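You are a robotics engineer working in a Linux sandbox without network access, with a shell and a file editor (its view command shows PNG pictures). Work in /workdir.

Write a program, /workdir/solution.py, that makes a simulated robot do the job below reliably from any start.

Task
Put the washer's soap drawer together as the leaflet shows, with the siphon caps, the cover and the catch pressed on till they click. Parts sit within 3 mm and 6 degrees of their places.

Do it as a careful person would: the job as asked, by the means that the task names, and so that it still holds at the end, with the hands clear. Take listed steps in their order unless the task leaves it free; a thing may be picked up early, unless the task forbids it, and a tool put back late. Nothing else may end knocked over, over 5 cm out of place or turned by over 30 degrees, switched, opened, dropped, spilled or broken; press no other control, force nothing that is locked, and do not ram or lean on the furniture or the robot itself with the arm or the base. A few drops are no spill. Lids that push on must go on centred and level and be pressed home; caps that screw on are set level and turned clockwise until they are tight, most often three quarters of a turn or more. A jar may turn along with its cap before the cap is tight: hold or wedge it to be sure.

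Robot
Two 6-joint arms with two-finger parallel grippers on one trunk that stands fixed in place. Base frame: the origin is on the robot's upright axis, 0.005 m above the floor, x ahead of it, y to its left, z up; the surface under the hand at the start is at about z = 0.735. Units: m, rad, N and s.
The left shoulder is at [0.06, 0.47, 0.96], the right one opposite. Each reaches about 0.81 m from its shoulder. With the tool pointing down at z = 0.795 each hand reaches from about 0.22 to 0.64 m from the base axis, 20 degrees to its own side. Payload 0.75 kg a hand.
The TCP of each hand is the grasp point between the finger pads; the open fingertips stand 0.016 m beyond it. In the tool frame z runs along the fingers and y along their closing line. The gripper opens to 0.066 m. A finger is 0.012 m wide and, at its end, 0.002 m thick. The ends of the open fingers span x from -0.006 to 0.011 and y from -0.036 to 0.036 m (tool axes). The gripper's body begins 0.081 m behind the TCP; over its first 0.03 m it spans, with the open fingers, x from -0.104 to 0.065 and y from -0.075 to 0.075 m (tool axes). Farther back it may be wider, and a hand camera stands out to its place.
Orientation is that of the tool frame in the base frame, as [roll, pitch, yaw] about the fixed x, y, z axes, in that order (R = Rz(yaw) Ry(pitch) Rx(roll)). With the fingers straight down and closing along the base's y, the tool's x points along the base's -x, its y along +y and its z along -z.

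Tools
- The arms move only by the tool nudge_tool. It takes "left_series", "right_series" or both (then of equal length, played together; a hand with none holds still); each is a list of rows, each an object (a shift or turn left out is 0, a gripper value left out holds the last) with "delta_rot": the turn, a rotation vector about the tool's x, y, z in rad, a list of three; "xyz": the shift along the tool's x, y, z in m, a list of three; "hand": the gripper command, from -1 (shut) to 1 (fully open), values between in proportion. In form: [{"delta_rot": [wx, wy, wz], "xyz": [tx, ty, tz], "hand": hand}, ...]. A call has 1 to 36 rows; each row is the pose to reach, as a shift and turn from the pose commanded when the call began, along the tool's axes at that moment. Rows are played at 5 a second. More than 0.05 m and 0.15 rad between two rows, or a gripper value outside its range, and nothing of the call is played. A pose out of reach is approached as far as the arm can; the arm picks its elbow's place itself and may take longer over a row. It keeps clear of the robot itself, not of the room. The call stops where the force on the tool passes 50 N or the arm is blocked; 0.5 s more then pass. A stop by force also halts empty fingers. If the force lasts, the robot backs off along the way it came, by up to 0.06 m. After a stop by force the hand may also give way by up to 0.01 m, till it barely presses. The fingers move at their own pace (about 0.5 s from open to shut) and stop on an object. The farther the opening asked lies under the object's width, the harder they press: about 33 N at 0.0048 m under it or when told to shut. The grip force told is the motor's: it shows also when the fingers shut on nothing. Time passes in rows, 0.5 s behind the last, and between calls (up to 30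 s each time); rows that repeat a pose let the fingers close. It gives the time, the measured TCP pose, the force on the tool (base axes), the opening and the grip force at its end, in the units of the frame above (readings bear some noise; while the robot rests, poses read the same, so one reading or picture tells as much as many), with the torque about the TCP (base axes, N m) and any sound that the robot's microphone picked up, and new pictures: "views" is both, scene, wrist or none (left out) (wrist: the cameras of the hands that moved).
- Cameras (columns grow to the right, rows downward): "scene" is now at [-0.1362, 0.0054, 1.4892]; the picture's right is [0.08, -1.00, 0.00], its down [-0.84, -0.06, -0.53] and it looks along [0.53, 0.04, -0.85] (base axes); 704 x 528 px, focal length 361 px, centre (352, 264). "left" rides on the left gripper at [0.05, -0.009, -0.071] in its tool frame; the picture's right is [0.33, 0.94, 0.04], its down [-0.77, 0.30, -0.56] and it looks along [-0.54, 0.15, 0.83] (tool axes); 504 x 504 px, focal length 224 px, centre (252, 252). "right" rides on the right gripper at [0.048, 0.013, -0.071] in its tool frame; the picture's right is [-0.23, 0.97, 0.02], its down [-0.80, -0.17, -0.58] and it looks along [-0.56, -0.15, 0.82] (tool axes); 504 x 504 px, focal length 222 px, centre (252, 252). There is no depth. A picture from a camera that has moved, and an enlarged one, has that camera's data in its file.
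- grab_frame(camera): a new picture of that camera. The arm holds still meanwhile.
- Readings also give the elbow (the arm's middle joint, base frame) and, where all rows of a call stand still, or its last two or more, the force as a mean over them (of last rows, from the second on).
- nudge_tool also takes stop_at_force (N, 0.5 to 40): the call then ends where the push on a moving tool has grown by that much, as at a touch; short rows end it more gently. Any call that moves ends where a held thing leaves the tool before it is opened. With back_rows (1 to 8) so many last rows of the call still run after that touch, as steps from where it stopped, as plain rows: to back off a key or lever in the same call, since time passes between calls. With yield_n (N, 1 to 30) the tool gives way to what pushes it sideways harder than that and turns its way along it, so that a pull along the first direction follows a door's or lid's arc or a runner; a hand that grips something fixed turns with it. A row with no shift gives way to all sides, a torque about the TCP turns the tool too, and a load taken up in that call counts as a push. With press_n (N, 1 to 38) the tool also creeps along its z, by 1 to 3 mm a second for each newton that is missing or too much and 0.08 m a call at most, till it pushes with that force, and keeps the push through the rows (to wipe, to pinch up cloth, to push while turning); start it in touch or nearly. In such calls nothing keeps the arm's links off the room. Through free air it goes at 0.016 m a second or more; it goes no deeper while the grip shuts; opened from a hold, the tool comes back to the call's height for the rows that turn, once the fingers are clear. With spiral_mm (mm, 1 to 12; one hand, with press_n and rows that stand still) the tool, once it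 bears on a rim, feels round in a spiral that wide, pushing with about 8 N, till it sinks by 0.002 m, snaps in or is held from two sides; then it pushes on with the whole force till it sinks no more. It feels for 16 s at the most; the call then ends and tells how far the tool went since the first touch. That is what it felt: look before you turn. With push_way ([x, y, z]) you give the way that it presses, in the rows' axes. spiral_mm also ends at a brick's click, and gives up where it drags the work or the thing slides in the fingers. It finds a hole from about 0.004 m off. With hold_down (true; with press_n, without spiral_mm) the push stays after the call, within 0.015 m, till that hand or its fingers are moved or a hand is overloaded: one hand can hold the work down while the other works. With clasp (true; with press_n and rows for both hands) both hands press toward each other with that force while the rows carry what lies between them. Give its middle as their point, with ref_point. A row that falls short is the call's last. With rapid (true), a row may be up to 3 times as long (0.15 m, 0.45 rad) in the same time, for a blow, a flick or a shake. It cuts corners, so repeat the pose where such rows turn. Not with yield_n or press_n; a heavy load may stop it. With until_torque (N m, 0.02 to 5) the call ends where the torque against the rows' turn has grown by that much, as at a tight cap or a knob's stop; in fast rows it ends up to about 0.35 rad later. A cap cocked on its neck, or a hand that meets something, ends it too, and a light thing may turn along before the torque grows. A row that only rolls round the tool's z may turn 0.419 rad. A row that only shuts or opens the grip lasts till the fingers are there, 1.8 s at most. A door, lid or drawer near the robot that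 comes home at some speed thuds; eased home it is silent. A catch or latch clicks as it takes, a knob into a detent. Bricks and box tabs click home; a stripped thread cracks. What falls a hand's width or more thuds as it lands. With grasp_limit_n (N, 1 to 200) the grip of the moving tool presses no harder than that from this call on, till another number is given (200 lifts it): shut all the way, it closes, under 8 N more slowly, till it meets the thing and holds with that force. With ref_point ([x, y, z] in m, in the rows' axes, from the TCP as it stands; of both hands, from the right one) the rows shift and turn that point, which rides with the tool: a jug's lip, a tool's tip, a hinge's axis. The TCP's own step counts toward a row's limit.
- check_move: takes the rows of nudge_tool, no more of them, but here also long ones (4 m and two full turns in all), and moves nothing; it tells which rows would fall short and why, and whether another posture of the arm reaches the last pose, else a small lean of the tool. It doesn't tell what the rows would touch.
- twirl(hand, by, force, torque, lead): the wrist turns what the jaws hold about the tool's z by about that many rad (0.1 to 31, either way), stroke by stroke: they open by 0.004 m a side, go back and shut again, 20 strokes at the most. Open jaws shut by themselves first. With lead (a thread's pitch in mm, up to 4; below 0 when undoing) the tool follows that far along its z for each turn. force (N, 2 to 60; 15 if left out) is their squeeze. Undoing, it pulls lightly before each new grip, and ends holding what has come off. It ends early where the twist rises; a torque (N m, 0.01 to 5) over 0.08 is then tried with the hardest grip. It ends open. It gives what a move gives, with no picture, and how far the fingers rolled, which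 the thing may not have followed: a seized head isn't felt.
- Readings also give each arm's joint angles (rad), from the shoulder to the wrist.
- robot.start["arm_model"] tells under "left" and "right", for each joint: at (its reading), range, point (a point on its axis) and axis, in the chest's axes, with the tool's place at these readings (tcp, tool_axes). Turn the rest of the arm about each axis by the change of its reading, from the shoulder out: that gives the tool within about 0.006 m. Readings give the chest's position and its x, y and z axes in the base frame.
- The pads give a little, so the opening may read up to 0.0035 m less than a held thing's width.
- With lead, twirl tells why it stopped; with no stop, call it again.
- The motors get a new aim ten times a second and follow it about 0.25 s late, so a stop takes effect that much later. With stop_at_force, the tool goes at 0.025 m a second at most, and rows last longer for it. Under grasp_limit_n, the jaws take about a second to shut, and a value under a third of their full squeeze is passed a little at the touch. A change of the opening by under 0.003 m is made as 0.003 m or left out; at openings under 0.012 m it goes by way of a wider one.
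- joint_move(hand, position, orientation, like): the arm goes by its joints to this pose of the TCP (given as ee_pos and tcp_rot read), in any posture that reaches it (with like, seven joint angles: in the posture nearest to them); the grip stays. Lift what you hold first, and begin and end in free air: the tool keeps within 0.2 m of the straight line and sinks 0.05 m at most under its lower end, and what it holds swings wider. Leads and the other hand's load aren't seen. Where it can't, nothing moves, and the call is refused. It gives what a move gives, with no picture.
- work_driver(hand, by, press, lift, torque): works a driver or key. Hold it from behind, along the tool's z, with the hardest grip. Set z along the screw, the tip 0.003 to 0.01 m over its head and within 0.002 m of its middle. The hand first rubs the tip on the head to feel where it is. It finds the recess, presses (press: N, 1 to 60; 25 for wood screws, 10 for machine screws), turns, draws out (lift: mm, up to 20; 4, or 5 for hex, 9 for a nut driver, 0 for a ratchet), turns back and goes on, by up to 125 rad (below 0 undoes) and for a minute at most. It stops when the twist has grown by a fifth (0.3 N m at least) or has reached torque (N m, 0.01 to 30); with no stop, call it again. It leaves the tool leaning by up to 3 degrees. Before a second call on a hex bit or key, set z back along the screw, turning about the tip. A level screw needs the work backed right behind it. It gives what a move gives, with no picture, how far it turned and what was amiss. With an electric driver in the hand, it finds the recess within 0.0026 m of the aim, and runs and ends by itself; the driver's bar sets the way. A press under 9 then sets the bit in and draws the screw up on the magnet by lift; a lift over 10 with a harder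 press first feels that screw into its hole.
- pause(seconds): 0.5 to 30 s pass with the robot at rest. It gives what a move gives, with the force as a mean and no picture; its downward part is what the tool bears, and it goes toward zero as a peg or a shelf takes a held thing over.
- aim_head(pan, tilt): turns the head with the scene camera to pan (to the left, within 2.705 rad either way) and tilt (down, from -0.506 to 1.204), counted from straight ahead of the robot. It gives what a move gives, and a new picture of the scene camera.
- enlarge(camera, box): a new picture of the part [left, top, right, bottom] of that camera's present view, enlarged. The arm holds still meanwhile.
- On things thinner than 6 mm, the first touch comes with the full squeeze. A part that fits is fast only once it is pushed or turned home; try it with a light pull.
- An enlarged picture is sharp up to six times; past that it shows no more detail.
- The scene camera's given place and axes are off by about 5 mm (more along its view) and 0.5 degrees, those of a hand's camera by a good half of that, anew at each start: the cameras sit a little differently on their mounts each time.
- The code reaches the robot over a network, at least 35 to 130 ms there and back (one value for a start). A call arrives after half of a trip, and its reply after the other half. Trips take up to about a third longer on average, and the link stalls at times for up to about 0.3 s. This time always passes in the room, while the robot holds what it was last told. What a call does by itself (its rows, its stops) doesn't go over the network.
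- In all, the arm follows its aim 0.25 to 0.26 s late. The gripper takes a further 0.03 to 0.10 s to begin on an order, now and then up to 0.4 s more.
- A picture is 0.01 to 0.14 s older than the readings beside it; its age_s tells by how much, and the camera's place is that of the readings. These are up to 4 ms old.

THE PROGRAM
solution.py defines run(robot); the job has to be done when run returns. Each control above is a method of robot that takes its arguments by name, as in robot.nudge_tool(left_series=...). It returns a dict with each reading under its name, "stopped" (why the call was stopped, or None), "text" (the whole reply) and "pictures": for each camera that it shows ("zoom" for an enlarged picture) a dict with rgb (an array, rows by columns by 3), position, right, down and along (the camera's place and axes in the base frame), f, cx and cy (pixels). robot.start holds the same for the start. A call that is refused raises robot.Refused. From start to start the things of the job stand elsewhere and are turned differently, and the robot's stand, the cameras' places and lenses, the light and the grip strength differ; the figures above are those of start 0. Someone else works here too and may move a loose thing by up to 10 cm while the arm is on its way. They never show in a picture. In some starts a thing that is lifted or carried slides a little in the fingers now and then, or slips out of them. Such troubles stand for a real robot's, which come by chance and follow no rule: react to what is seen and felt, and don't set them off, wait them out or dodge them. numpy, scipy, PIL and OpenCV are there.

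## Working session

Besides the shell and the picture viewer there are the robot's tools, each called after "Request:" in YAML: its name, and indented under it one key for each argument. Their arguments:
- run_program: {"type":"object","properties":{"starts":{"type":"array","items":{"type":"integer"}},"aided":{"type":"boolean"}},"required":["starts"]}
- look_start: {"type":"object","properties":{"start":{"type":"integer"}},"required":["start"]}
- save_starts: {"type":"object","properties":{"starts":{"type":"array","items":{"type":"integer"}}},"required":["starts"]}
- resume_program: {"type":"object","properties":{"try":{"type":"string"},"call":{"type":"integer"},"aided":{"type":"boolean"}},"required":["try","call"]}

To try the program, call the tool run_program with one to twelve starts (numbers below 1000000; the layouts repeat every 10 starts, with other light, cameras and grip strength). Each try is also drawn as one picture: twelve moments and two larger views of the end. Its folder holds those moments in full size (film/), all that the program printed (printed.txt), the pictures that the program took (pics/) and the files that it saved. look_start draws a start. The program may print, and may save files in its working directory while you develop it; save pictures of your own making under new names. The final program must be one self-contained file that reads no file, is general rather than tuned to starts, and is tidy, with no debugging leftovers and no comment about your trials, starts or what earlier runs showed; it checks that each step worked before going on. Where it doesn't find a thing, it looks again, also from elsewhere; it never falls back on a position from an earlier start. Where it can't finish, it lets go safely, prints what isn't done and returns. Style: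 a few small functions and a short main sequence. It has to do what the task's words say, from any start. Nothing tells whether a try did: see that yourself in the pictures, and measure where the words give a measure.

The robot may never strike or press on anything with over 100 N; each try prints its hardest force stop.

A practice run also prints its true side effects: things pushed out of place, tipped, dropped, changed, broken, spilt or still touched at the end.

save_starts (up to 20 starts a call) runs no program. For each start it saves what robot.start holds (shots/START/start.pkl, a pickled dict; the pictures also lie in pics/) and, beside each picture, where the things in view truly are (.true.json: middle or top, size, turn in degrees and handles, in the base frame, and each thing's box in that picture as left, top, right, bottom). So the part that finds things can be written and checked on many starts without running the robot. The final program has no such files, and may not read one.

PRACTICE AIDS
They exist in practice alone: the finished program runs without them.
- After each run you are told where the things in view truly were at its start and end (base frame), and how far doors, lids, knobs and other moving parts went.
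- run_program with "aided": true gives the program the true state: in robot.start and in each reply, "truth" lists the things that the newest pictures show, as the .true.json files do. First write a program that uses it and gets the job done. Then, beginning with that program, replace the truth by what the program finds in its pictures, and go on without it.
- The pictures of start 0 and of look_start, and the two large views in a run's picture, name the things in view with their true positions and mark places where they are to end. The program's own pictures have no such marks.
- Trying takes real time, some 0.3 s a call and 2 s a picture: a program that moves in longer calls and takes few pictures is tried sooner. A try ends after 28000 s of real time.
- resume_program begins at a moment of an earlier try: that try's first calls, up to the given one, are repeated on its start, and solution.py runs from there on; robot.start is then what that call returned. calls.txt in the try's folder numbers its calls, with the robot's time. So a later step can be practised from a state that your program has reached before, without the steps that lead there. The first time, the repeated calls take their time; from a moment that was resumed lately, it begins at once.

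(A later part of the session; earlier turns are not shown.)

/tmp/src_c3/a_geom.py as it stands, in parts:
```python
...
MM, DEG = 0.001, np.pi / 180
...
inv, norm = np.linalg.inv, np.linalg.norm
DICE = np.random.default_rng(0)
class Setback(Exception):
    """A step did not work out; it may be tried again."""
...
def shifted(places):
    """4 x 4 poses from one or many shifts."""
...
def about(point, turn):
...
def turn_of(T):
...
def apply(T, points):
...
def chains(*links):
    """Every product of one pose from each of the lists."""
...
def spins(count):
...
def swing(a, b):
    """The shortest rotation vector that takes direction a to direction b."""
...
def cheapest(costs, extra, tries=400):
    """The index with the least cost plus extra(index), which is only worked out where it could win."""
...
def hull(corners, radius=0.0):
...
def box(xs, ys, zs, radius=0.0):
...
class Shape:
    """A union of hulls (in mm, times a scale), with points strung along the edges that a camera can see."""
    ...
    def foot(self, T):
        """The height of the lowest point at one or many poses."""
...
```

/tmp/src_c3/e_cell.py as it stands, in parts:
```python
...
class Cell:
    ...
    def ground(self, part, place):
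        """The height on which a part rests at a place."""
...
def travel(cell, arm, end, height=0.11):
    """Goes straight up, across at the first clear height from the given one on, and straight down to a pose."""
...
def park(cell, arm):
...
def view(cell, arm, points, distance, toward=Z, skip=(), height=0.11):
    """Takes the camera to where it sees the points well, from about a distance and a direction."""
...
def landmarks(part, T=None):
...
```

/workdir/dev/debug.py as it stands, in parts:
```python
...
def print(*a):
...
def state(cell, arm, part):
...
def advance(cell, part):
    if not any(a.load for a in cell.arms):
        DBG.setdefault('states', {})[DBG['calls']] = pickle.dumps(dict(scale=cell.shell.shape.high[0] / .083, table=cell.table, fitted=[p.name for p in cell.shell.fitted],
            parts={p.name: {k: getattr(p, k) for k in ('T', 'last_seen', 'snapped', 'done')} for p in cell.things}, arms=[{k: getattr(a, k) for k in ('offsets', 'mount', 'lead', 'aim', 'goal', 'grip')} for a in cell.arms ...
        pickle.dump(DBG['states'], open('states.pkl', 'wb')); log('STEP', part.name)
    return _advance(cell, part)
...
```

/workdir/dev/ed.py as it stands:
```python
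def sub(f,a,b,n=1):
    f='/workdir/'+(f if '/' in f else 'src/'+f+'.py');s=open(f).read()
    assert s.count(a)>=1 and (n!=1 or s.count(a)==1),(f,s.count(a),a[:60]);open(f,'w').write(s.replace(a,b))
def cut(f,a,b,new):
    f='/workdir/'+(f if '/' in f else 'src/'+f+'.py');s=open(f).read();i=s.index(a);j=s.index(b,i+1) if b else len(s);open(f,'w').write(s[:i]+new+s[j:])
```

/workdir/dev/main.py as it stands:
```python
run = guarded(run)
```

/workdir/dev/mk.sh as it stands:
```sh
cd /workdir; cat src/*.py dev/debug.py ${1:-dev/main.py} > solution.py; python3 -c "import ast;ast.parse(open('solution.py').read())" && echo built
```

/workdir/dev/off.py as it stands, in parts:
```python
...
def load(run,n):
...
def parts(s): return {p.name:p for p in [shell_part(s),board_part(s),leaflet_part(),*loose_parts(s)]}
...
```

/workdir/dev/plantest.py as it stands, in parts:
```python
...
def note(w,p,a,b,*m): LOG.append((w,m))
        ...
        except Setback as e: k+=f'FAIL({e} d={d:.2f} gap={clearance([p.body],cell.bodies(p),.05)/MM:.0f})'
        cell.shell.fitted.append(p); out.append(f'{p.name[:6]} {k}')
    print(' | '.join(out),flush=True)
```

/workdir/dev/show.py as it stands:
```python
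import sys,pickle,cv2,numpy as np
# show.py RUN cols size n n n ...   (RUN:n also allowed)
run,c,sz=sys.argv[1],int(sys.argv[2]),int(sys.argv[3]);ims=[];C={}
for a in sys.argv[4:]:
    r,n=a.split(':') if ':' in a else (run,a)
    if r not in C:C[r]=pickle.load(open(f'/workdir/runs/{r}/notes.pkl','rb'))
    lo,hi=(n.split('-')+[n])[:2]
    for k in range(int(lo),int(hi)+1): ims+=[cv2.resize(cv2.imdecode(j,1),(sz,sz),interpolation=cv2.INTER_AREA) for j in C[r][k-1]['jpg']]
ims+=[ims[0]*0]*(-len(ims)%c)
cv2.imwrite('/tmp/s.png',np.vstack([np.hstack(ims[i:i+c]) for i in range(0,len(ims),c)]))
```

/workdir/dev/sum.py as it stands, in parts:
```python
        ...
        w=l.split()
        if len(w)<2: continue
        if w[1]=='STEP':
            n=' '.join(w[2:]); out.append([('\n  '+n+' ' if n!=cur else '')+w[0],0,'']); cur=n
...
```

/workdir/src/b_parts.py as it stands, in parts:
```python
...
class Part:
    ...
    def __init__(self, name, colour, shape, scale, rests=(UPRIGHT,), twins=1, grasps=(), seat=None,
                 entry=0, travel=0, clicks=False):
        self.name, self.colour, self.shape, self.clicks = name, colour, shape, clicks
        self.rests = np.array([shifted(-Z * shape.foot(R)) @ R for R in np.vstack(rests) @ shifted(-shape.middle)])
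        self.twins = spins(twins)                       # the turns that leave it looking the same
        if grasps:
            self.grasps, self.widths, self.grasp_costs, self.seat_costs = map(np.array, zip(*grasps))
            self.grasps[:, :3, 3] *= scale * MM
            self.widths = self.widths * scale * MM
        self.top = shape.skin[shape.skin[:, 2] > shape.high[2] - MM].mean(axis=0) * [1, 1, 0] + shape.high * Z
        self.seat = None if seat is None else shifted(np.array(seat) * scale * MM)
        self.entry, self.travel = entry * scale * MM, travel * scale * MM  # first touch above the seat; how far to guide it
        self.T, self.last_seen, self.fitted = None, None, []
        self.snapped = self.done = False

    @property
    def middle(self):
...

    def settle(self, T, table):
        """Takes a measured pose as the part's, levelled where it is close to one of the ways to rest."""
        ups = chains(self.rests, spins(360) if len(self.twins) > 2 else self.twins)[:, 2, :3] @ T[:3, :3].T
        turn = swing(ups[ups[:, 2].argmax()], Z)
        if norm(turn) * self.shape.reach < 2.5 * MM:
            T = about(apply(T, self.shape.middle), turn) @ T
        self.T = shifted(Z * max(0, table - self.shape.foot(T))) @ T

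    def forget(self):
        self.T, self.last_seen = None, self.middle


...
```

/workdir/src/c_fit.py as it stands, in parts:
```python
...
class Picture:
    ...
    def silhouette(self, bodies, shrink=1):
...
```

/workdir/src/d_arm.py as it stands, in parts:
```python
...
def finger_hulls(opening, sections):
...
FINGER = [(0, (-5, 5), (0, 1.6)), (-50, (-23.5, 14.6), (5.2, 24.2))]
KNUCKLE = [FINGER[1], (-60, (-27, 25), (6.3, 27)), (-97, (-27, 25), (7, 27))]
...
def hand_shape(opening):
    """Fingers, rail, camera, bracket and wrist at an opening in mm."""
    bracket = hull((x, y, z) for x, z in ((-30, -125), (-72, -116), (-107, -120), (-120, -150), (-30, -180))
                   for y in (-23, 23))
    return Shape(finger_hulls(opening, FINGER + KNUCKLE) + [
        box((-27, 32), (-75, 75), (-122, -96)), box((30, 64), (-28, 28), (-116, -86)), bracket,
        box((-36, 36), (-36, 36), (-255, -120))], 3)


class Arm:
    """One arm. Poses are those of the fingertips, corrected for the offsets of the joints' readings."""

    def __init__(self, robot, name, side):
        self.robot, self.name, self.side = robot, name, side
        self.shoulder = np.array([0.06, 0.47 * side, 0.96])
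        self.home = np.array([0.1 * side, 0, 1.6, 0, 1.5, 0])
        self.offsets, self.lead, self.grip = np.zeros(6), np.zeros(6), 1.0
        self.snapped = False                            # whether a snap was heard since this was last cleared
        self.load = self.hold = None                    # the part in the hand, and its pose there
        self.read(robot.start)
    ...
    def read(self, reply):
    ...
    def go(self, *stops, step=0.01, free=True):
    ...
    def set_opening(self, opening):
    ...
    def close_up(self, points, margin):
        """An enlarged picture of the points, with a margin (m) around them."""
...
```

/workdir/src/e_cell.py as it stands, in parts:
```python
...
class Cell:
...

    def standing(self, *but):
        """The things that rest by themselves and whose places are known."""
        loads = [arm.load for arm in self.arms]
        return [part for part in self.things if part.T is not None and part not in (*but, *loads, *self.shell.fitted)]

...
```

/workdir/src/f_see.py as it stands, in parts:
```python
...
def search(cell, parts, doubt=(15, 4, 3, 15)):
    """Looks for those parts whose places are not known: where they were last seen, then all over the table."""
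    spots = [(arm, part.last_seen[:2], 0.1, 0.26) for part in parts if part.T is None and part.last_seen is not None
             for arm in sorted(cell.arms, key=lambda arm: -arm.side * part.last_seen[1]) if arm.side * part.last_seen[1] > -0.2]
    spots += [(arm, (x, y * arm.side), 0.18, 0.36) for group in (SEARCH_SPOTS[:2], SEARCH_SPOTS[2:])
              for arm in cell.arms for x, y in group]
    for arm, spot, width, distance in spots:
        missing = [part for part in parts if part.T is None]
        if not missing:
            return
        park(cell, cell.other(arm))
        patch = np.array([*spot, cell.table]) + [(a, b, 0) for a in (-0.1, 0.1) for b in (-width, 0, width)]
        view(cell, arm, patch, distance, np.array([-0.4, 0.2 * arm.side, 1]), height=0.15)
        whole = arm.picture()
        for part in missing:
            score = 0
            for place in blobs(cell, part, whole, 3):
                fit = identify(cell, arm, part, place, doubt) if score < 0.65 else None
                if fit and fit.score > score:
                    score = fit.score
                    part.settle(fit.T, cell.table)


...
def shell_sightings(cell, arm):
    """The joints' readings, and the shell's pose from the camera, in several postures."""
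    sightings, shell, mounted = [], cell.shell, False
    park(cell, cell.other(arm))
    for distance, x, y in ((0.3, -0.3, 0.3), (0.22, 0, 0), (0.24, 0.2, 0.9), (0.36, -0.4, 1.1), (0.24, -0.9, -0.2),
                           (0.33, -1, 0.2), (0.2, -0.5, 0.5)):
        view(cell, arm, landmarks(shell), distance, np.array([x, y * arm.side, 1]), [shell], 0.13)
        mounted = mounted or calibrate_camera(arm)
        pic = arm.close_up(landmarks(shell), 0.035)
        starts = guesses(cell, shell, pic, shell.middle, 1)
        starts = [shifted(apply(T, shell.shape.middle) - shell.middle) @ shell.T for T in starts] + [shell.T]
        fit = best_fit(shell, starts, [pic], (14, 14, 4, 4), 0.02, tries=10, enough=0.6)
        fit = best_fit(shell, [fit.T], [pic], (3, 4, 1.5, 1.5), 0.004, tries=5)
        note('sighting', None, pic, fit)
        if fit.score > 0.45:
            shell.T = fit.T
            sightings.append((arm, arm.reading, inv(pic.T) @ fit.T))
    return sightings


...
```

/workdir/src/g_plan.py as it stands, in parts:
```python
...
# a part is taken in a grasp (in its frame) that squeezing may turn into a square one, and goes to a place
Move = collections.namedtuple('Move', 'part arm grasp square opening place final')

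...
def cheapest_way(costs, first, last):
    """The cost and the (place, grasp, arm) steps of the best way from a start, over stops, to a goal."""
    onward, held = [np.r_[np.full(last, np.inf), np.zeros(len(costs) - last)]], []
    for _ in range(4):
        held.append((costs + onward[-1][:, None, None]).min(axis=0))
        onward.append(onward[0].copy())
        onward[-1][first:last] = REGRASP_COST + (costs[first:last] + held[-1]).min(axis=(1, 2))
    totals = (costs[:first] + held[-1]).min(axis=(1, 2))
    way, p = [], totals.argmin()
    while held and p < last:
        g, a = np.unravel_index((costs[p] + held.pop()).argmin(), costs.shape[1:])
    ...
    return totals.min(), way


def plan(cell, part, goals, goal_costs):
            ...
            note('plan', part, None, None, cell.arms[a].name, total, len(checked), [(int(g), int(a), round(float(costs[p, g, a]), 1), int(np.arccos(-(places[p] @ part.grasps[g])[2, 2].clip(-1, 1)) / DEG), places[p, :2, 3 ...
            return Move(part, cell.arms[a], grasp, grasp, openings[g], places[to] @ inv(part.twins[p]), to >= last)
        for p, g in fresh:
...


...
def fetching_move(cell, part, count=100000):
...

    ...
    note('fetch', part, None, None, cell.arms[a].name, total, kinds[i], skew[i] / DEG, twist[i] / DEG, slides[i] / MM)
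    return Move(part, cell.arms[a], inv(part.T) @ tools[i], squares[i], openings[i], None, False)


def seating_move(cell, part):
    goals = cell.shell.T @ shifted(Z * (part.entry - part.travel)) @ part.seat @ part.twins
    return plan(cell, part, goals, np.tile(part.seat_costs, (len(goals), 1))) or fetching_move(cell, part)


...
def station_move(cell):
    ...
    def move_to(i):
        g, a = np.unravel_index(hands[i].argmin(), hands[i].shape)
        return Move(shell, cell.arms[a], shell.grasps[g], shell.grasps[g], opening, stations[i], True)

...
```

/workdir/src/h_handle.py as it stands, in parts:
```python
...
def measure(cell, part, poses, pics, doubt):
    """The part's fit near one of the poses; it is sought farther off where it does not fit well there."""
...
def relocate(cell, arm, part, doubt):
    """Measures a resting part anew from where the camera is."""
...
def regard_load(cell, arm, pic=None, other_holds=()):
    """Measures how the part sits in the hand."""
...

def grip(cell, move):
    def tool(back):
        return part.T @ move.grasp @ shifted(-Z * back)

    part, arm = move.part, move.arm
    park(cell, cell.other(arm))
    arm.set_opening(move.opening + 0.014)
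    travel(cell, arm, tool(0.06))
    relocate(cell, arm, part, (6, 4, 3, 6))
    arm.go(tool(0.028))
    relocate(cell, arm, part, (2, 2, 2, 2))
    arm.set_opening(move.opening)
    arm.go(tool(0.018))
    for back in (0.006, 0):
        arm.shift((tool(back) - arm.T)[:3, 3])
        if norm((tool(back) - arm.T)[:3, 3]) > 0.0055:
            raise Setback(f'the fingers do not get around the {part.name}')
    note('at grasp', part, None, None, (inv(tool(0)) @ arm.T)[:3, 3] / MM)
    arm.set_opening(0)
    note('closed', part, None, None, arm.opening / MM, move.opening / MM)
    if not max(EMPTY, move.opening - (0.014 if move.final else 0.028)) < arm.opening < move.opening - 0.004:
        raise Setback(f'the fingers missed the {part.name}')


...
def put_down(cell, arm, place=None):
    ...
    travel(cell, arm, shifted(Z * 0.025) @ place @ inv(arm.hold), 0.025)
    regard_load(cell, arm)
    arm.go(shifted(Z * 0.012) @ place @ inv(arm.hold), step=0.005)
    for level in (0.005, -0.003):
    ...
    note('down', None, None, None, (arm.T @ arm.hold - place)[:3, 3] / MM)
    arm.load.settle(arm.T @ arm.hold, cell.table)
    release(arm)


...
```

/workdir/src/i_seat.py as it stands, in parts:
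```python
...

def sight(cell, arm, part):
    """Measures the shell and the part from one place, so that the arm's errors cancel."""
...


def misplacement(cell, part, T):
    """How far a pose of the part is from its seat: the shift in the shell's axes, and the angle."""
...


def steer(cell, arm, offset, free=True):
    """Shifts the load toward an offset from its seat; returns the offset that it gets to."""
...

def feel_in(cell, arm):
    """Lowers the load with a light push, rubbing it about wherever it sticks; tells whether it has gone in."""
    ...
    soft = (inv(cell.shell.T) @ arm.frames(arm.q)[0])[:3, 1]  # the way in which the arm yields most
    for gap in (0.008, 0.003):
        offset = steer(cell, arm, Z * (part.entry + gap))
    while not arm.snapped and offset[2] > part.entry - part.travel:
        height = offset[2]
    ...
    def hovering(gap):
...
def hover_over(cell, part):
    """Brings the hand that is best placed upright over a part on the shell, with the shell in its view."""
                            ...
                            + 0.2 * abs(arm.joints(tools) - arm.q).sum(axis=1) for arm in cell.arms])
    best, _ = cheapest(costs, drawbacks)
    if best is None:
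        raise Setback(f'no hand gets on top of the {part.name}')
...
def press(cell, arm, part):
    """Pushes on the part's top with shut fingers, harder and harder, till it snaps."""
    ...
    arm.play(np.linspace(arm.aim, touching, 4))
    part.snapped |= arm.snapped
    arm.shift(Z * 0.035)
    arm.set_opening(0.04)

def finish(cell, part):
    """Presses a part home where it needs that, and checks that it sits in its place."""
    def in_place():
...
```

```bash
cd /workdir && cp -r src /tmp/src_c4 && python3 - <<'E'
exec(open('dev/ed.py').read())
# calibration
sub('f_see',"(14, 14, 4, 4), 0.02, tries=10, enough=0.6)","(25, 20, 4, 4), 0.02, tries=25, enough=0.75)")
sub('f_see',"""        if fit.score > 0.45:
            shell.T = fit.T""","""        if fit.score > 0.68:
            shell.T = fit.T""")
# settle
cut('b_parts',"    def settle(","    def forget(",'''    def levelled(self, T):
        """The pose, made level if it is close to one of the ways to rest; and whether it is."""
        ups = chains(self.rests, spins(360) if len(self.twins) > 2 else self.twins)[:, 2, :3] @ T[:3, :3].T
        turn = swing(ups[ups[:, 2].argmax()], Z)
        level = norm(turn) * self.shape.reach < 2.5 * MM
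        return about(apply(T, self.shape.middle), turn * level) @ T, level

''')
sub('b_parts',"        self.snapped = self.done = False\n","        self.snapped, self.presses, self.done = False, 0, False\n")
sub('e_cell',"    def standing(",'''    def settle(self, part, T):
        """Takes a measured pose as the part's, set down on what it seems to rest on."""
        T, level = part.levelled(T)
        gap = part.shape.foot(T) - (self.ground(part, apply(T, part.shape.middle)) if level else self.table)
        part.T = shifted(-Z * gap * (gap < 0.008)) @ T

    def standing(''')
sub('f_see',"part.settle(fit.T, cell.table)","cell.settle(part, fit.T)")
sub('h_handle',"    arm.load.settle(arm.T @ arm.hold, cell.table)\n","    cell.settle(arm.load, arm.T @ arm.hold)\n")
cut('d_arm',"    return Shape(finger_hulls(opening, FINGER + KNUCKLE) + [","\n\nclass Arm",'''    bulk = [box((-27, 32), (-75, 75), (-122, -96)), box((30, 64), (-28, 28), (-116, -86)), bracket,
            box((-36, 36), (-36, 36), (-255, -120))]
    return Shape(finger_hulls(opening, FINGER + KNUCKLE) + [hull(corners, 6) for corners, _ in bulk], 3)
''')
sub('d_arm','''"""Fingers, rail, camera, bracket and wrist at an opening in mm."""''','''"""The fingers at an opening in mm and, with a margin, the rail, camera, bracket and wrist."""''')
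# moves
sub('g_plan',"'part arm grasp square opening place final')","'part arm kind grasp square opening place final')")
sub('g_plan',"Move(part, cell.arms[a], grasp, grasp,","Move(part, cell.arms[a], g, grasp, grasp,")
sub('g_plan',"Move(part, cell.arms[a], inv(part.T) @ tools[i],","Move(part, cell.arms[a], kinds[i], inv(part.T) @ tools[i],")
sub('g_plan',"Move(shell, cell.arms[a], shell.grasps[g],","Move(shell, cell.arms[a], g, shell.grasps[g],")
sub('g_plan',"def seating_move(cell, part):\n","def seating_move(cell, part):\n    cell.settle(part, part.T)\n")
cut('h_handle',"def grip(","    note('at grasp'",'''def grip(cell, move):
    """Closes the hand on a part, measuring it anew on the way in."""
    def tool(back):
        return part.levelled(part.T)[0] @ move.grasp @ shifted(-Z * back)

    part, arm = move.part, move.arm
    planned = tool(0)
    park(cell, cell.other(arm))
    arm.set_opening(move.opening + 0.014)
    travel(cell, arm, tool(0.06))
    relocate(cell, arm, part, (6, 4, 3, 6))
    if norm((tool(0) - planned)[:3, 3]) > 0.02 or norm(turn_of(tool(0) @ inv(planned)) * [2, 2, 1]) > 8 * DEG:
        raise Setback(f'the {part.name} does not lie as planned')
    part.grasp_costs[move.kind] += 1.5                  # so that a grasp that fails is not tried for ever
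    arm.go(tool(0.028))
    relocate(cell, arm, part, (2, 2, 2, 2))
    arm.set_opening(move.opening)
    arm.go(tool(0.018))
    for back in (0.012, 0.006, 0):
        arm.shift((tool(back) - arm.T)[:3, 3])
        if norm((tool(back) - arm.T)[:3, 3]) > 0.0055:
            raise Setback(f'the fingers do not get around the {part.name}')
''')
sub('b_parts',"            self.widths = self.widths * scale * MM\n","            self.widths, self.grasp_costs = self.widths * scale * MM, self.grasp_costs.astype(float)\n")
# sight with an observer
cut('i_seat',"def sight(","def misplacement(",'''def sight(cell, eye, part):
    """Measures the shell and a part at its seat with one arm's camera, so that the arm's errors cancel."""
    shell, other = cell.shell, cell.other(eye)
    holder = other if other.load else eye
    pics = [eye.close_up(landmarks(part, holder.T @ holder.hold if holder.load else shell.T @ part.seat), 0.02),
            eye.close_up(landmarks(shell), 0.01)]
    for pic in pics:
        pic.riders.append((hand_shape(round(other.opening / MM)), inv(pic.T) @ other.T))
    fit = measure(cell, shell, [shell.T], pics, (5, 4, 1.5, 3))
    if fit.score < 0.4:
        shell.forget()
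        raise Setback('the shell is not where it was')
    shell.T = fit.T
    if holder.load:
        regard_load(cell, holder, pics[0])
    else:
        fit = measure(cell, part, [shell.T @ part.seat], pics[:1], (1, 5, 2, 2))
        part.T = fit.T if fit.score > 0.3 else None
    note('sight', part, None, None, eye.name, *(state(cell, holder, part) if part.T is not None else []))


def watch(cell, eye, part):
    """Takes a camera to where it sees the shell and a part's seat from the side."""
    shell = cell.shell
    side = shell.T[:3, 0] * np.sign(shell.T[:3, 0] @ (eye.shoulder - shell.middle))
    points = np.vstack([landmarks(shell), landmarks(part, shifted(Z * part.entry) @ shell.T @ part.seat)])
    view(cell, eye, points, 0.24, Z + 0.8 * side, [shell, part])


''')
sub('i_seat',"def feel_in(cell, arm):","def feel_in(cell, arm, eye):")
sub('i_seat',"""    for gap in (0.008, 0.003):
        offset = steer(cell, arm, Z * (part.entry + gap))
""","""    offset = steer(cell, arm, Z * (part.entry + 0.003))
""")
sub('i_seat',"""            continue
        sight(cell, arm, part)""","""            continue
        sight(cell, eye, part)""")
sub('i_seat',"""    regard_load(cell, arm)
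    return arm.snapped""","""    sight(cell, eye, part)
    return arm.snapped""")
cut('i_seat',"    for _ in range(4):\n        sight","            cell.shell.fitted.append",'''    eye = arm
    for attempt in range(4):
        if attempt == (0 if part.name == 'front' else 2):  # the front hides too much from the hand that holds it
            eye = cell.other(arm)
            regard_load(cell, arm)
            watch(cell, eye, part)
        sight(cell, eye, part)
        for gap in (0.018, 0.009):
            arm.go(hovering(gap))
            sight(cell, eye, part)
        if feel_in(cell, arm, eye):
''')
cut('i_seat',"def finish(",None,'''def in_place(cell, eye, part):
    """Whether a part on the shell is all the way in; one that has come off counts as loose again."""
    sight(cell, eye, part)
    shift, angle = misplacement(cell, part, part.T) if part.T is not None else (np.ones(3), 1)
    if norm(shift[:2]) > 0.005 or angle > 12 * DEG:
        cell.shell.fitted.remove(part)
        part.last_seen, part.snapped = cell.shell.middle, False
        raise Setback(f'the {part.name} is not on its seat')
    return norm(shift) < 0.0025 and angle < 5 * DEG


def inspect(cell, part):
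    """Checks a part on the shell from the side."""
    eye = max(cell.arms, key=lambda arm: DICE.normal(arm.side * cell.shell.middle[1], 0.05))
    park(cell, cell.other(eye))
    watch(cell, eye, part)
    return in_place(cell, eye, part)


def finish(cell, part):
    """Presses a part home where it needs that, and checks that it sits in its place."""
    if part.clicks or not inspect(cell, part):
        arm = hover_over(cell, part)
        in_place(cell, arm, part)
        press(cell, arm, part)
        if part.clicks and not part.snapped and part.presses < 3:
            raise Setback(f'the {part.name} has not clicked')
        if not (part.clicks and in_place(cell, arm, part) or inspect(cell, part)):
            raise Setback(f'the {part.name} has not gone home')
    part.done = True


''')
sub('i_seat',"    part.snapped |= arm.snapped\n","    part.snapped, part.presses = part.snapped or arm.snapped, part.presses + 1\n")
E
grep -n "settle" dev/*.py | head; cat dev/plantest.py | head -50; cat dev/sum.py
```

```text
exec(open('/workdir/dev/off.py').read())
import json,time,re
NAMES = {'soap drawer shell':'shell','softener cover':'cover','liquid gate':'gate','powder comb':'comb','drawer front':'front','drawer catch':'catch','slotted board':'board'}
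def layout(s):
    th=[]
    for f in glob.glob(f'/workdir/shots/{s}/pics/*.true.json')+glob.glob(f'/workdir/shots/{(s+10)%20}/pics/*.true.json'):
        d=json.load(open(f))
        for x in (d if isinstance(d,list) else d['things']):
            same=[t for t in th if t['name']==x['name']]
            if not same or (x['name']=='siphon cap' and len(same)<2 and norm(np.subtract(same[0]['centre'],x['centre']))>.03): th.append(x)
    return th
rng=np.random.default_rng(int(sys.argv[2])); move_by=float(sys.argv[1])
LOG=[]
def note(w,p,a,b,*m): LOG.append((w,m))
for s in range(10):
    th=layout(s); cell=Cell(FakeRobot(s)); P={p.name:p for p in cell.things}; caps=['rear cap','front cap']
    for x in sorted(th,key=lambda x:x['name']!='slotted board'):
        n=NAMES.get(x['name']) or (caps.pop(0) if x['name']=='siphon cap' else None)
        if not n: continue
        p=P[n]; c=np.array(x['centre']); yaw=x['yaw']*DEG if n not in('rear cap','front cap','catch') else rng.uniform(0,6.28)
        p.T=shifted([*c[:2],cell.ground(p,c) if n!='shell' else cell.table])@turned(Z,yaw)@p.rests[0]
    t=time.time(); m=station_move(cell); out=[f'{s}: st {time.time()-t:.0f}s']
    while m: out.append(' '.join(f'{x:.1f}' if isinstance(x,float) else str(x) for x in LOG[-1][1])); cell.shell.T=m.place; m=station_move(cell)
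    out.append(f'{LOG[-1][1][0]:.1f}')
    for p in cell.loose:
        if p.T is None: out.append(p.name+' ?'); continue
        for _ in range(50 if move_by else 0):
            T=shifted(unit(np.r_[rng.normal(size=2),0])*move_by)@p.T; T[2,3]+=cell.table-p.shape.foot(T)
            if clearance([(p.shape,T)],cell.bodies(p),.01)>.005 and min(norm((T[:3,3]-a.shoulder)[:2]) for a in cell.arms)<.75: p.T=T; break
        t=time.time(); k=''; d=min(norm((p.middle-a.shoulder)[:2]) for a in cell.arms)
        try:
            for _ in range(6):
                m=seating_move(cell,p); k+=f'{LOG[-1][0][0]}{LOG[-1][1][1]:.0f} '
                if m.final: break
                if m.place is None:
                    m.arm.load,m.arm.hold=p,inv(m.grasp); m.arm.opening=m.opening-.01; m.arm.reading=m.arm.joints(p.T@m.grasp)
                    try: p.T=laying_place(cell,m.arm)
                    finally: m.arm.load=None
                else: p.T=m.place
        except Setback as e: k+=f'FAIL({e} d={d:.2f} gap={clearance([p.body],cell.bodies(p),.05)/MM:.0f})'
        cell.shell.fitted.append(p); out.append(f'{p.name[:6]} {k}')
    print(' | '.join(out),flush=True)
import sys,re,glob
for d in sum([sorted(glob.glob(f'/workdir/runs/{a}*')) for a in sys.argv[1:]],[]):
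    out=[];cur=None
    for l in open(d+'/out.txt'):
        w=l.split()
        if len(w)<2: continue
        if w[1]=='STEP':
            n=' '.join(w[2:]); out.append([('\n  '+n+' ' if n!=cur else '')+w[0],0,'']); cur=n
        elif w[1]=='calibrated': print(d.split('/')[-1],'scale',re.findall(r'\[([^\]]*)\]',l)[2].split()[0],end=' ')
        elif not out: continue
        elif w[1]=='sight': out[-1][1]+=1
        elif w[1]=='Setback:': out[-1][2]+=' !'+' '.join(w[2:])[:60]
        elif w[1]=='TOLD' and 'heard' in l: out[-1][2]+=' '+re.search(r"heard: ([^']*)",l)[1]
        elif w[1] in('slid','down','fetch'): out[-1][2]+=' '+w[1]
        elif w[1]=='end': out.append(['\n  '+l.strip(),0,''])
    print(*[a+(f's{b}' if b else '')+c for a,b,c in out])
```

```bash
cd /workdir && python3 - <<'E'
exec(open('dev/ed.py').read())
cut('i_seat',"def in_place(",None,'''def in_place(cell, eye, part):
    """Whether a part on the shell is all the way in; None if it does not show on its seat at all."""
    sight(cell, eye, part)
    shift, angle = misplacement(cell, part, part.T) if part.T is not None else (np.ones(3), 1)
    if norm(shift[:2]) > 0.005 or angle > 12 * DEG:
        return None
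    return norm(shift) < 0.0025 and angle < 5 * DEG


def inspect(cell, part):
    """Checks a part on the shell from the side; one that neither camera finds there counts as loose again."""
    for eye in sorted(cell.arms, key=lambda arm: norm(arm.T[:3, 3] - cell.shell.middle)):
        park(cell, cell.other(eye))
        watch(cell, eye, part)
        if (verdict := in_place(cell, eye, part)) is not None:
            return verdict
    cell.shell.fitted.remove(part)
    part.last_seen, part.snapped = cell.shell.middle, False
    raise Setback(f'the {part.name} is not on its seat')


def finish(cell, part):
    """Presses a part home where it needs that, and checks that it sits in its place."""
    if part.clicks or not inspect(cell, part):
        arm = hover_over(cell, part)
        if in_place(cell, arm, part) is not None:
            press(cell, arm, part)
        if not (part.clicks and in_place(cell, arm, part) or inspect(cell, part)):
            raise Setback(f'the {part.name} has not gone home')
        if part.clicks and not part.snapped and part.presses < 3:
            raise Setback(f'the {part.name} has not clicked')
    part.done = True


''')
sub('i_seat',"    best, _ = cheapest(costs, drawbacks)\n","    best, _ = cheapest(costs + DICE.uniform(0, 0.3, len(costs)), drawbacks)\n")
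sub('dev/debug.py',"'snapped', 'done')","'snapped', 'done', 'presses')")
E
sh dev/mk.sh; timeout 560 python3 dev/plantest.py 0 1 | cut -c1-220
```

```text
built
0: st 1s | 15.4 8.5 [0.33 0.05] 156.0 left 7 | 3.4 | rear c p8 p3  | front  p6  | cover p0  | comb p2  | gate p1  | catch f7 p12 p3  | front p1 
1: st 1s | 11.8 6.4 [ 0.35 -0.05] 152.0 right 4 | 2.3 | rear c p4  | front  p10 p3  | cover p1  | comb p1  | gate p0  | catch p14 p8 p1  | front p1 
2: st 1s | inf 6.7 [ 0.33 -0.05] 94.0 right 5 | 3.0 | rear c p4  | front  p5  | cover p1  | comb p0  | gate p0  | catch p19 p9 p1  | front f7 p3 
3: st 1s | 11.0 | rear c p7  | front  p5  | cover p2  | comb p5 p0  | gate p6 p1  | catch p14 p9 p1  | front p1 
4: st 2s | 7.7 13.6 [0.38 0.07] 88.0 left 5 | 7.4 7.3 [0.35 0.05] 118.0 left 7 | 3.9 | rear c p12 p3  | front  p9 p4  | cover p0  | comb p1  | gate p1  | catch p15 p7 p0  | front p2 
5: st 1s | 9.7 6.6 [ 0.35 -0.05] 158.0 right 4 | 2.2 | rear c p8 p3  | front  p3  | cover p3  | comb p1  | gate p1  | catch p16 p8 p1  | front p1 
6: st 1s | 13.0 8.2 [ 0.35 -0.03] 119.0 left 2 | 2.9 | rear c p4  | front  p5  | cover p1  | comb p1  | gate p0  | catch p12 p3  | front f8 p2 
7: st 1s | inf 10.4 [ 0.4  -0.03] 99.0 left 3 | 5.3 | rear c p3  | front  f10 p8 p3  | cover p1  | comb p2  | gate p1  | catch p15 p5  | front p8 p3 
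8: st 1s | inf 8.8 [ 0.33 -0.03] 155.0 right 73 | 2.0 | rear c p9 p1  | front  p8 p3  | cover p1  | comb p1  | gate p0  | catch p13 p8 p1  | front p1 
9: st 1s | 7.7 6.4 [ 0.33 -0.08] 91.0 right 5 | 3.4 | rear c p11 p0  | front  p3  | cover p1  | comb p1  | gate p1  | catch ? | front p8 p3 
```

Request:
run_program:
  starts: [20,21,22,23,24,27]
  aided: true

```text
start 20: the program ran to its end; ended at 872 s after 583 calls; force stops 0; side effects: none; picture: runs/028_start20/film.png
truly, at the start (base frame, m): soap drawer shell middle [0.507, 0.119, 0.765], turned 96.0 degrees; liquid gate middle [0.471, -0.077, 0.779], turned 112.0 degrees; powder comb middle [0.505, -0.063, 0.779], turned 121.0 degrees; drawer front middle [0.575, 0.392, 0.774], turned -178.0 degrees; siphon cap middle [0.616, -0.294, 0.745], turned -61.0 degrees; siphon cap middle [0.704, -0.256, 0.746], turned -41.0 degrees; softener cover middle [0.507, 0.27, 0.748], turned -92.0 degrees; drawer catch middle [0.611, -0.035, 0.741], turned 48.0 degrees; slotted board middle [0.511, -0.102, 0.748], turned -68.0 degrees
truly, at the end (base frame, m): soap drawer shell middle [0.32, 0.048, 0.765], turned 158.0 degrees; liquid gate middle [0.332, -0.009, 0.773], turned 158.0 degrees; powder comb middle [0.361, 0.063, 0.773], turned 158.0 degrees; drawer front middle [0.362, 0.151, 0.774], turned 158.0 degrees; siphon cap middle [0.267, 0.017, 0.763], turned -64.0 degrees; softener cover middle [0.286, 0.063, 0.798], turned 158.0 degrees; drawer catch middle [0.312, -0.059, 0.793], turned 158.0 degrees
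Setback: the right arm stopped: stopped in row 26 (right hand): the held thing left the tool; the commanded pose is now the measured one.
The soap drawer is assembled.

start 21: the program ran to its end; ended at 2574 s after 1729 calls; force stops 0; side effects: none; picture: runs/028_start21/film.png
truly, at the start (base frame, m): soap drawer shell middle [0.475, -0.082, 0.766], turned 92.0 degrees; liquid gate middle [0.443, -0.232, 0.782], turned 91.0 degrees; powder comb middle [0.47, -0.258, 0.782], turned 85.0 degrees; drawer front middle [0.577, 0.315, 0.777], turned 89.0 degrees; siphon cap middle [0.495, -0.479, 0.745], turned -68.0 degrees; siphon cap middle [0.667, -0.326, 0.745], turned 28.0 degrees; softener cover middle [0.474, 0.117, 0.747], turned -111.0 degrees; drawer catch middle [0.578, -0.259, 0.741], turned -49.0 degrees; slotted board middle [0.46, -0.296, 0.747], turned -90.0 degrees
truly, at the end (base frame, m): soap drawer shell middle [0.348, -0.074, 0.766], turned 152.0 degrees; liquid gate middle [0.443, -0.232, 0.782], turned 91.0 degrees; powder comb middle [0.47, -0.258, 0.782], turned 85.0 degrees; drawer front middle [0.577, 0.315, 0.777], turned 89.0 degrees; softener cover middle [0.313, -0.054, 0.803], turned 152.0 degrees; drawer catch middle [0.578, -0.259, 0.741], turned -49.0 degrees; slotted board middle [0.46, -0.296, 0.747], turned -90.0 degrees
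Setback: the cover has not gone home.
Setback: the cover is not on its seat.
Setback: the comb is not to be seen.
Not done: comb, gate, catch, front.

start 22: the program ran to its end; ended at 899 s after 547 calls; force stops 0; side effects: none; picture: runs/028_start22/film.png
truly, at the start (base frame, m): soap drawer shell middle [0.482, -0.026, 0.774], turned 94.0 degrees; liquid gate middle [0.409, -0.236, 0.79], turned 85.0 degrees; powder comb middle [0.469, -0.249, 0.79], turned 89.0 degrees; drawer front middle [0.67, 0.178, 0.785], turned -97.0 degrees; siphon cap middle [0.612, -0.355, 0.752], turned -99.0 degrees; siphon cap middle [0.511, -0.321, 0.761], turned 88.0 degrees; softener cover middle [0.406, 0.126, 0.755], turned 95.0 degrees; drawer catch middle [0.644, -0.123, 0.748], turned -175.0 degrees; slotted board middle [0.455, -0.291, 0.755], turned -93.0 degrees
truly, at the end (base frame, m): soap drawer shell middle [0.35, -0.056, 0.774], turned 93.0 degrees; liquid gate middle [0.298, -0.094, 0.784], turned 93.0 degrees; powder comb middle [0.385, -0.091, 0.784], turned 93.0 degrees; drawer front middle [0.476, -0.05, 0.785], turned 93.0 degrees; siphon cap middle [0.294, -0.016, 0.772], turned -92.0 degrees; softener cover middle [0.35, -0.013, 0.812], turned 93.0 degrees; drawer catch middle [0.237, -0.098, 0.805], turned -88.0 degrees; slotted board middle [0.455, -0.291, 0.755], turned -93.0 degrees
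The soap drawer is assembled.

start 23: the program ran to its end; ended at 1063 s after 609 calls; force stops 0; side effects: none; picture: runs/028_start23/film.png
truly, at the start (base frame, m): soap drawer shell middle [0.419, 0.102, 0.766], turned -81.0 degrees; liquid gate middle [0.459, -0.048, 0.782], turned 109.0 degrees; powder comb middle [0.418, -0.072, 0.782], turned 96.0 degrees; drawer front middle [0.597, 0.518, 0.776], turned 18.0 degrees; siphon cap middle [0.718, -0.204, 0.745], turned -35.0 degrees; siphon cap middle [0.436, -0.263, 0.745], turned 85.0 degrees; softener cover middle [0.661, 0.262, 0.747], turned 73.0 degrees; drawer catch middle [0.533, -0.277, 0.74], turned 113.0 degrees; slotted board middle [0.454, -0.111, 0.747], turned -84.0 degrees
truly, at the end (base frame, m): soap drawer shell middle [0.449, 0.155, 0.766], turned -82.0 degrees; liquid gate middle [0.498, 0.198, 0.775], turned -82.0 degrees; powder comb middle [0.411, 0.187, 0.775], turned -82.0 degrees; drawer front middle [0.327, 0.138, 0.776], turned -82.0 degrees; softener cover middle [0.453, 0.114, 0.803], turned 97.0 degrees; drawer catch middle [0.557, 0.206, 0.797], turned -82.0 degrees
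Setback: the comb is not where it was.
The soap drawer is assembled.

start 24: the program ran to its end; ended at 934 s after 561 calls; force stops 0; side effects: none; picture: runs/028_start24/film.png
truly, at the start (base frame, m): soap drawer shell middle [0.421, 0.024, 0.778], turned 88.0 degrees; liquid gate middle [0.431, -0.17, 0.793], turned 108.0 degrees; powder comb middle [0.471, -0.147, 0.793], turned 115.0 degrees; drawer front middle [0.602, 0.305, 0.788], turned 108.0 degrees; siphon cap middle [0.404, -0.265, 0.762], turned -103.0 degrees; siphon cap middle [0.424, -0.08, 0.757], turned 104.0 degrees; softener cover middle [0.457, 0.323, 0.76], turned -30.0 degrees; drawer catch middle [0.607, -0.111, 0.753], turned 102.0 degrees; slotted board middle [0.46, -0.197, 0.76], turned -65.0 degrees
truly, at the end (base frame, m): soap drawer shell middle [0.35, 0.029, 0.778], turned 117.0 degrees; liquid gate middle [0.32, -0.025, 0.787], turned 117.0 degrees; powder comb middle [0.394, 0.012, 0.787], turned 117.0 degrees; drawer front middle [0.458, 0.082, 0.788], turned 117.0 degrees; siphon cap middle [0.381, 0.089, 0.776], turned -56.0 degrees; softener cover middle [0.334, 0.065, 0.814], turned 117.0 degrees; drawer catch middle [0.269, -0.052, 0.808], turned 117.0 degrees; slotted board middle [0.458, -0.198, 0.76], turned -65.0 degrees
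Setback: the cover is not where it was.
The soap drawer is assembled.

start 27: the program ran to its end; ended at 2312 s after 1431 calls; force stops 0; side effects: none; picture: runs/028_start27/film.png
truly, at the start (base frame, m): soap drawer shell middle [0.549, -0.011, 0.781], turned 69.0 degrees; liquid gate middle [0.544, -0.208, 0.796], turned 44.0 degrees; powder comb middle [0.58, -0.233, 0.796], turned 33.0 degrees; drawer front middle [0.464, 0.357, 0.791], turned 150.0 degrees; siphon cap middle [0.577, -0.32, 0.765], turned -40.0 degrees; siphon cap middle [0.651, -0.177, 0.76], turned 49.0 degrees; softener cover middle [0.401, 0.153, 0.762], turned 93.0 degrees; drawer catch middle [0.599, 0.19, 0.755], turned 114.0 degrees; slotted board middle [0.536, -0.259, 0.762], turned -136.0 degrees
truly, at the end (base frame, m): soap drawer shell middle [0.376, -0.028, 0.781], turned 69.0 degrees; liquid gate middle [0.542, -0.206, 0.796], turned 44.0 degrees; powder comb middle [0.57, -0.217, 0.792], turned 33.0 degrees; drawer front middle [0.464, 0.357, 0.791], turned 150.0 degrees; siphon cap middle [0.342, 0.029, 0.779], turned -104.0 degrees; softener cover middle [0.392, 0.01, 0.817], turned -111.0 degrees; drawer catch middle [0.599, 0.19, 0.755], turned 114.0 degrees; slotted board middle [0.536, -0.259, 0.762], turned -136.0 degrees
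Setback: the front cap does not lie as planned.
Setback: the comb is not where it was.
Setback: the comb is not to be seen.
Not done: comb, gate, catch, front.
```

```bash
cd /workdir; python3 dev/sum.py 028 | cut -c1-330
```

```text
028_start20 scale 0.96 
  rear cap [74] slid [92] !the right arm stopped: stopped in row 26 (right hand): the h [109]s4 [147]s2 snap 
  front cap [161]s4 [197]s2 snap 
  cover [213]s4 [243]s2 snap 
  comb [261]s12 [328]s1 
  gate [333]s4 [373]s1 
  catch [377] fetch down [398] down [420]s8 [464]s2 snap 
  front [479]s19 [576]s1 
  [583] end real 728 cpu 51 clock 871.9
028_start21 scale 1.05 
  rear cap [144] slid [161]s4 [198]s2 snap 
  front cap [216] down [237]s4 [273]s2 snap 
  cover [289]s27 [388]s4 !the cover has not gone home. [406]s4 !the cover is not on its seat. [440]s21 [525]s2 snap 
  comb [539] !the comb is not to be seen. [624] !the comb is not to be seen. [709] !the comb is not to be seen. [794] !the comb is not to be seen. [879] !the comb is not to be seen. [964] !the comb is not to be seen. [1049] !the comb is not to be seen. [1133] !the comb is not to be seen. [1218] !the comb is not to be seen. [1303
  [1729] end real 1895 cpu 159 clock 2574.2
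028_start22 scale 1.08 
  rear cap [97] slid [114] down [137]s4 [171]s2 snap 
  front cap [186] down [209]s4 [242]s2 snap 
  cover [256]s5 [291]s2 snap 
  comb [310]s4 [354]s1 
  gate [358]s4 [399]s1 
  catch [403] down [425]s4 [458]s2 snap 
  front [473] fetch down [495]s4 [541]s1 
  [547] end real 714 cpu 57 clock 899.5
028_start23 scale 1.06 
  rear cap [78]s4 [112]s2 snap 
  front cap [132]s4 [167]s2 snap 
  cover [186]s9 [231]s2 snap 
  comb [249] down [271] !the comb is not where it was. [275] slid [295] down [317] !the comb is not where it was. [320]s4 [363]s1 
  gate [367] down [390]s4 [432]s1 
  catch [436] down [458] down [481]s5 [517]s2 snap 
  front [532]s5 [585]s3 
  [609] end real 828 cpu 62 clock 1062.6
028_start24 scale 1.02 
  rear cap [87] slid [103] down [127]s4 [161]s2 snap 
  front cap [180] down [203]s4 [236]s2 snap 
  cover [256] !the cover is not where it was. [263]s10 [316]s2 snap 
  comb [331]s4 [373]s1 
  gate [377]s4 [417]s1 
  catch [421] down [442] down [463]s4 [495]s2 snap 
  front [509]s4 [555]s1 
  [561] end real 720 cpu 62 clock 934.0
028_start27 scale 1.05 
  rear cap [82] slid [99] fetch down [122]s4 [156]s2 snap 
  front cap [172] !the front cap does not lie as planned. [177] down [199]s4 [233]s2 snap 
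  cover [247]s15 [313]s2 snap 
  comb [328] !the comb is not where it was. [332] !the comb is not to be seen. [425] !the comb is not to be seen. [516] !the comb is not to be seen. [607] !the comb is not to be seen. [698] !the comb is not to be seen. [789] !the comb is not where it was. [846] !the comb is not to be seen. [944] !the comb is not to be seen. [104
  [1431] end real 1707 cpu 223 clock 2311.5
```

```bash
cd /workdir && grep -h "comb" runs/028_start21/out.txt | grep "#" | cut -c1-110 | head -12; echo; grep -h "comb" runs/028_start27/out.txt | cut -c1-170 | head -24
```

```text
[90] #27 identify comb 0.66/298 err[ 0  1 -1] yaw 85/85 tilt 0/0 0.346
[570] #187 identify comb 0.65/298 err[ 0  1 -1] yaw 85/85 tilt 0/0 0.306
[655] #188 identify comb 0.64/301 err[ 0  1 -1] yaw -95/85 tilt 0/0 0.331
[740] #189 identify comb 0.66/298 err[ 0  1 -1] yaw -95/85 tilt 0/0 0.295
[825] #190 identify comb 0.63/298 err[ 0  1 -1] yaw -95/85 tilt 0/0 0.302
[910] #191 identify comb 0.64/299 err[ 0  1 -1] yaw 85/85 tilt 0/0 0.312
[995] #192 identify comb 0.65/308 err[ 0  0 -1] yaw 85/85 tilt 0/0 0.3
[1080] #193 identify comb 0.64/295 err[-1  1 -1] yaw -95/85 tilt 0/0 0.319
[1164] #194 identify comb 0.64/301 err[ 0  1 -1] yaw 85/85 tilt 0/0 0.304
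[1249] #195 identify comb 0.65/299 err[ 0  1 -1] yaw -95/85 tilt 0/0 0.282
[1334] #196 identify comb 0.66/297 err[-1  0 -1] yaw 85/85 tilt 0/0 0.294
[1504] #197 identify comb 0.67/298 err[ 0  1 -1] yaw 85/85 tilt 0/0 0.289

[55] #22 identify comb 0.62/176 err[-54 559  -9] yaw -110/33 tilt 0/0 0.662
[328] STEP comb
[328] plan comb left 6.3 40 [(8, 1, 2.3, 15, [0.53, 0.33]), (8, 1, 4.0, 14, [0.39, -0.07])]
[332] #114 measure comb 0.05/172 err[-41 543  -7] yaw -113/33 tilt 0/31 moved [ 3.41 -0.61  1.28] [ 0.22 -0.44 -2.99]
[332] Setback: the comb is not where it was.
[332] STEP comb
[365] #115 identify comb 0.36/62 err[1 9 2] yaw 45/33 tilt 3/31 0.831
[380] #116 identify comb 0.25/467 err[-22  -6   1] yaw 25/33 tilt 5/31 0.511
[385] #117 identify comb 0.45/300 err[ -1  39 -27] yaw -164/33 tilt 82/31 0.862
[390] #118 identify comb 0.45/274 err[-36 551  -9] yaw 50/33 tilt 0/31 0.431
[402] #119 identify comb 0.20/437 err[-57 533  -9] yaw 7/33 tilt 1/31 0.447
[423] #120 identify comb 0.29/374 err[-45 534  -7] yaw -146/33 tilt 2/31 0.244
[425] Setback: the comb is not to be seen.
[425] STEP comb
[439] #121 identify comb 0.13/376 err[ 10  32 -33] yaw -179/33 tilt 88/31 0.562
[447] #122 identify comb 0.44/270 err[187 908  -9] yaw 62/33 tilt 13/31 0.829
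[476] #123 identify comb 0.46/319 err[ -1  39 -27] yaw -164/33 tilt 81/31 0.846
[477] #124 identify comb 0.49/186 err[ -1  48 -34] yaw -165/33 tilt 85/31 0.897
[481] #125 identify comb 0.41/272 err[-40 548 -10] yaw 50/33 tilt 1/31 0.451
[514] #126 identify comb 0.22/316 err[-51 538  -8] yaw 62/33 tilt 2/31 0.366
[516] Setback: the comb is not to be seen.
[516] STEP comb
[547] #127 identify comb 0.29/61 err[1 8 2] yaw 45/33 tilt 4/31 0.847
[567] #128 identify comb 0.45/307 err[ -1  40 -27] yaw -165/33 tilt 82/31 0.866
```

```bash
cd /workdir && python3 dev/show.py 028_start27 3 340 028_start21:27 22 115 117 122 124; python3 - <<'E'
exec(open('dev/off.py').read())
for r,n in (('028_start21',27),('028_start21',190),('028_start27',117),('028_start27',22)):
    d,pics=load(r,n); p=parts(d['scale'])['comb']; m=pics[0].silhouette([(p.shape,d['T'])])>0
    hsv=cv2.cvtColor(pics[0].smooth/256,cv2.COLOR_RGB2HSV)[m]; print(np.percentile(hsv,[10,50,90],axis=0).T.ravel())
E
grep -h "tilt [0-9]*/[1-9]" runs/02[78]*/out.txt | grep "identify \(comb\|gate\)" | awk '{print $4,$(NF-1)}' | sed 's/ .*\// /' | sort | uniq -c; for s in $(seq 0 19); do python3 -c "
import json;print($s,[(t['name'][-5:],t['tilt']) for t in json.load(open('shots/$s/pics/000_scene.true.json'))['things'] if t['tilt']>2 and not (t['name']=='siphon cap' and abs(t['tilt']-85)<3)])"; done
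```

```text
[ 17.6   24.26 163.49   0.2    0.32   0.73   0.12   0.29   0.52]
[ 17.63  24.14 163.46   0.2    0.33   0.74   0.11   0.26   0.48]
[22.63 28.35 33.84  0.15  0.18  0.26  0.2   0.29  0.31]
[ 7.77 28.72 32.38  0.17  0.2   0.5   0.22  0.42  0.55]
     62 comb 31
      2 comb 87
0 [('catch', 90)]
1 [('catch', 90)]
2 [('n cap', 90), ('catch', 90)]
3 [('catch', 90)]
4 [('n cap', 71), ('catch', 90)]
5 [('catch', 90)]
6 [('catch', 90)]
7 [('n cap', 103), ('catch', 90)]
8 [('catch', 90)]
9 []
10 [('catch', 90)]
11 [('catch', 90)]
12 [('n cap', 90), ('catch', 90)]
13 [('catch', 90)]
14 [('n cap', 71), ('catch', 90)]
15 [('catch', 90)]
16 [('catch', 90)]
17 [('catch', 90)]
18 [('catch', 90)]
19 []
```

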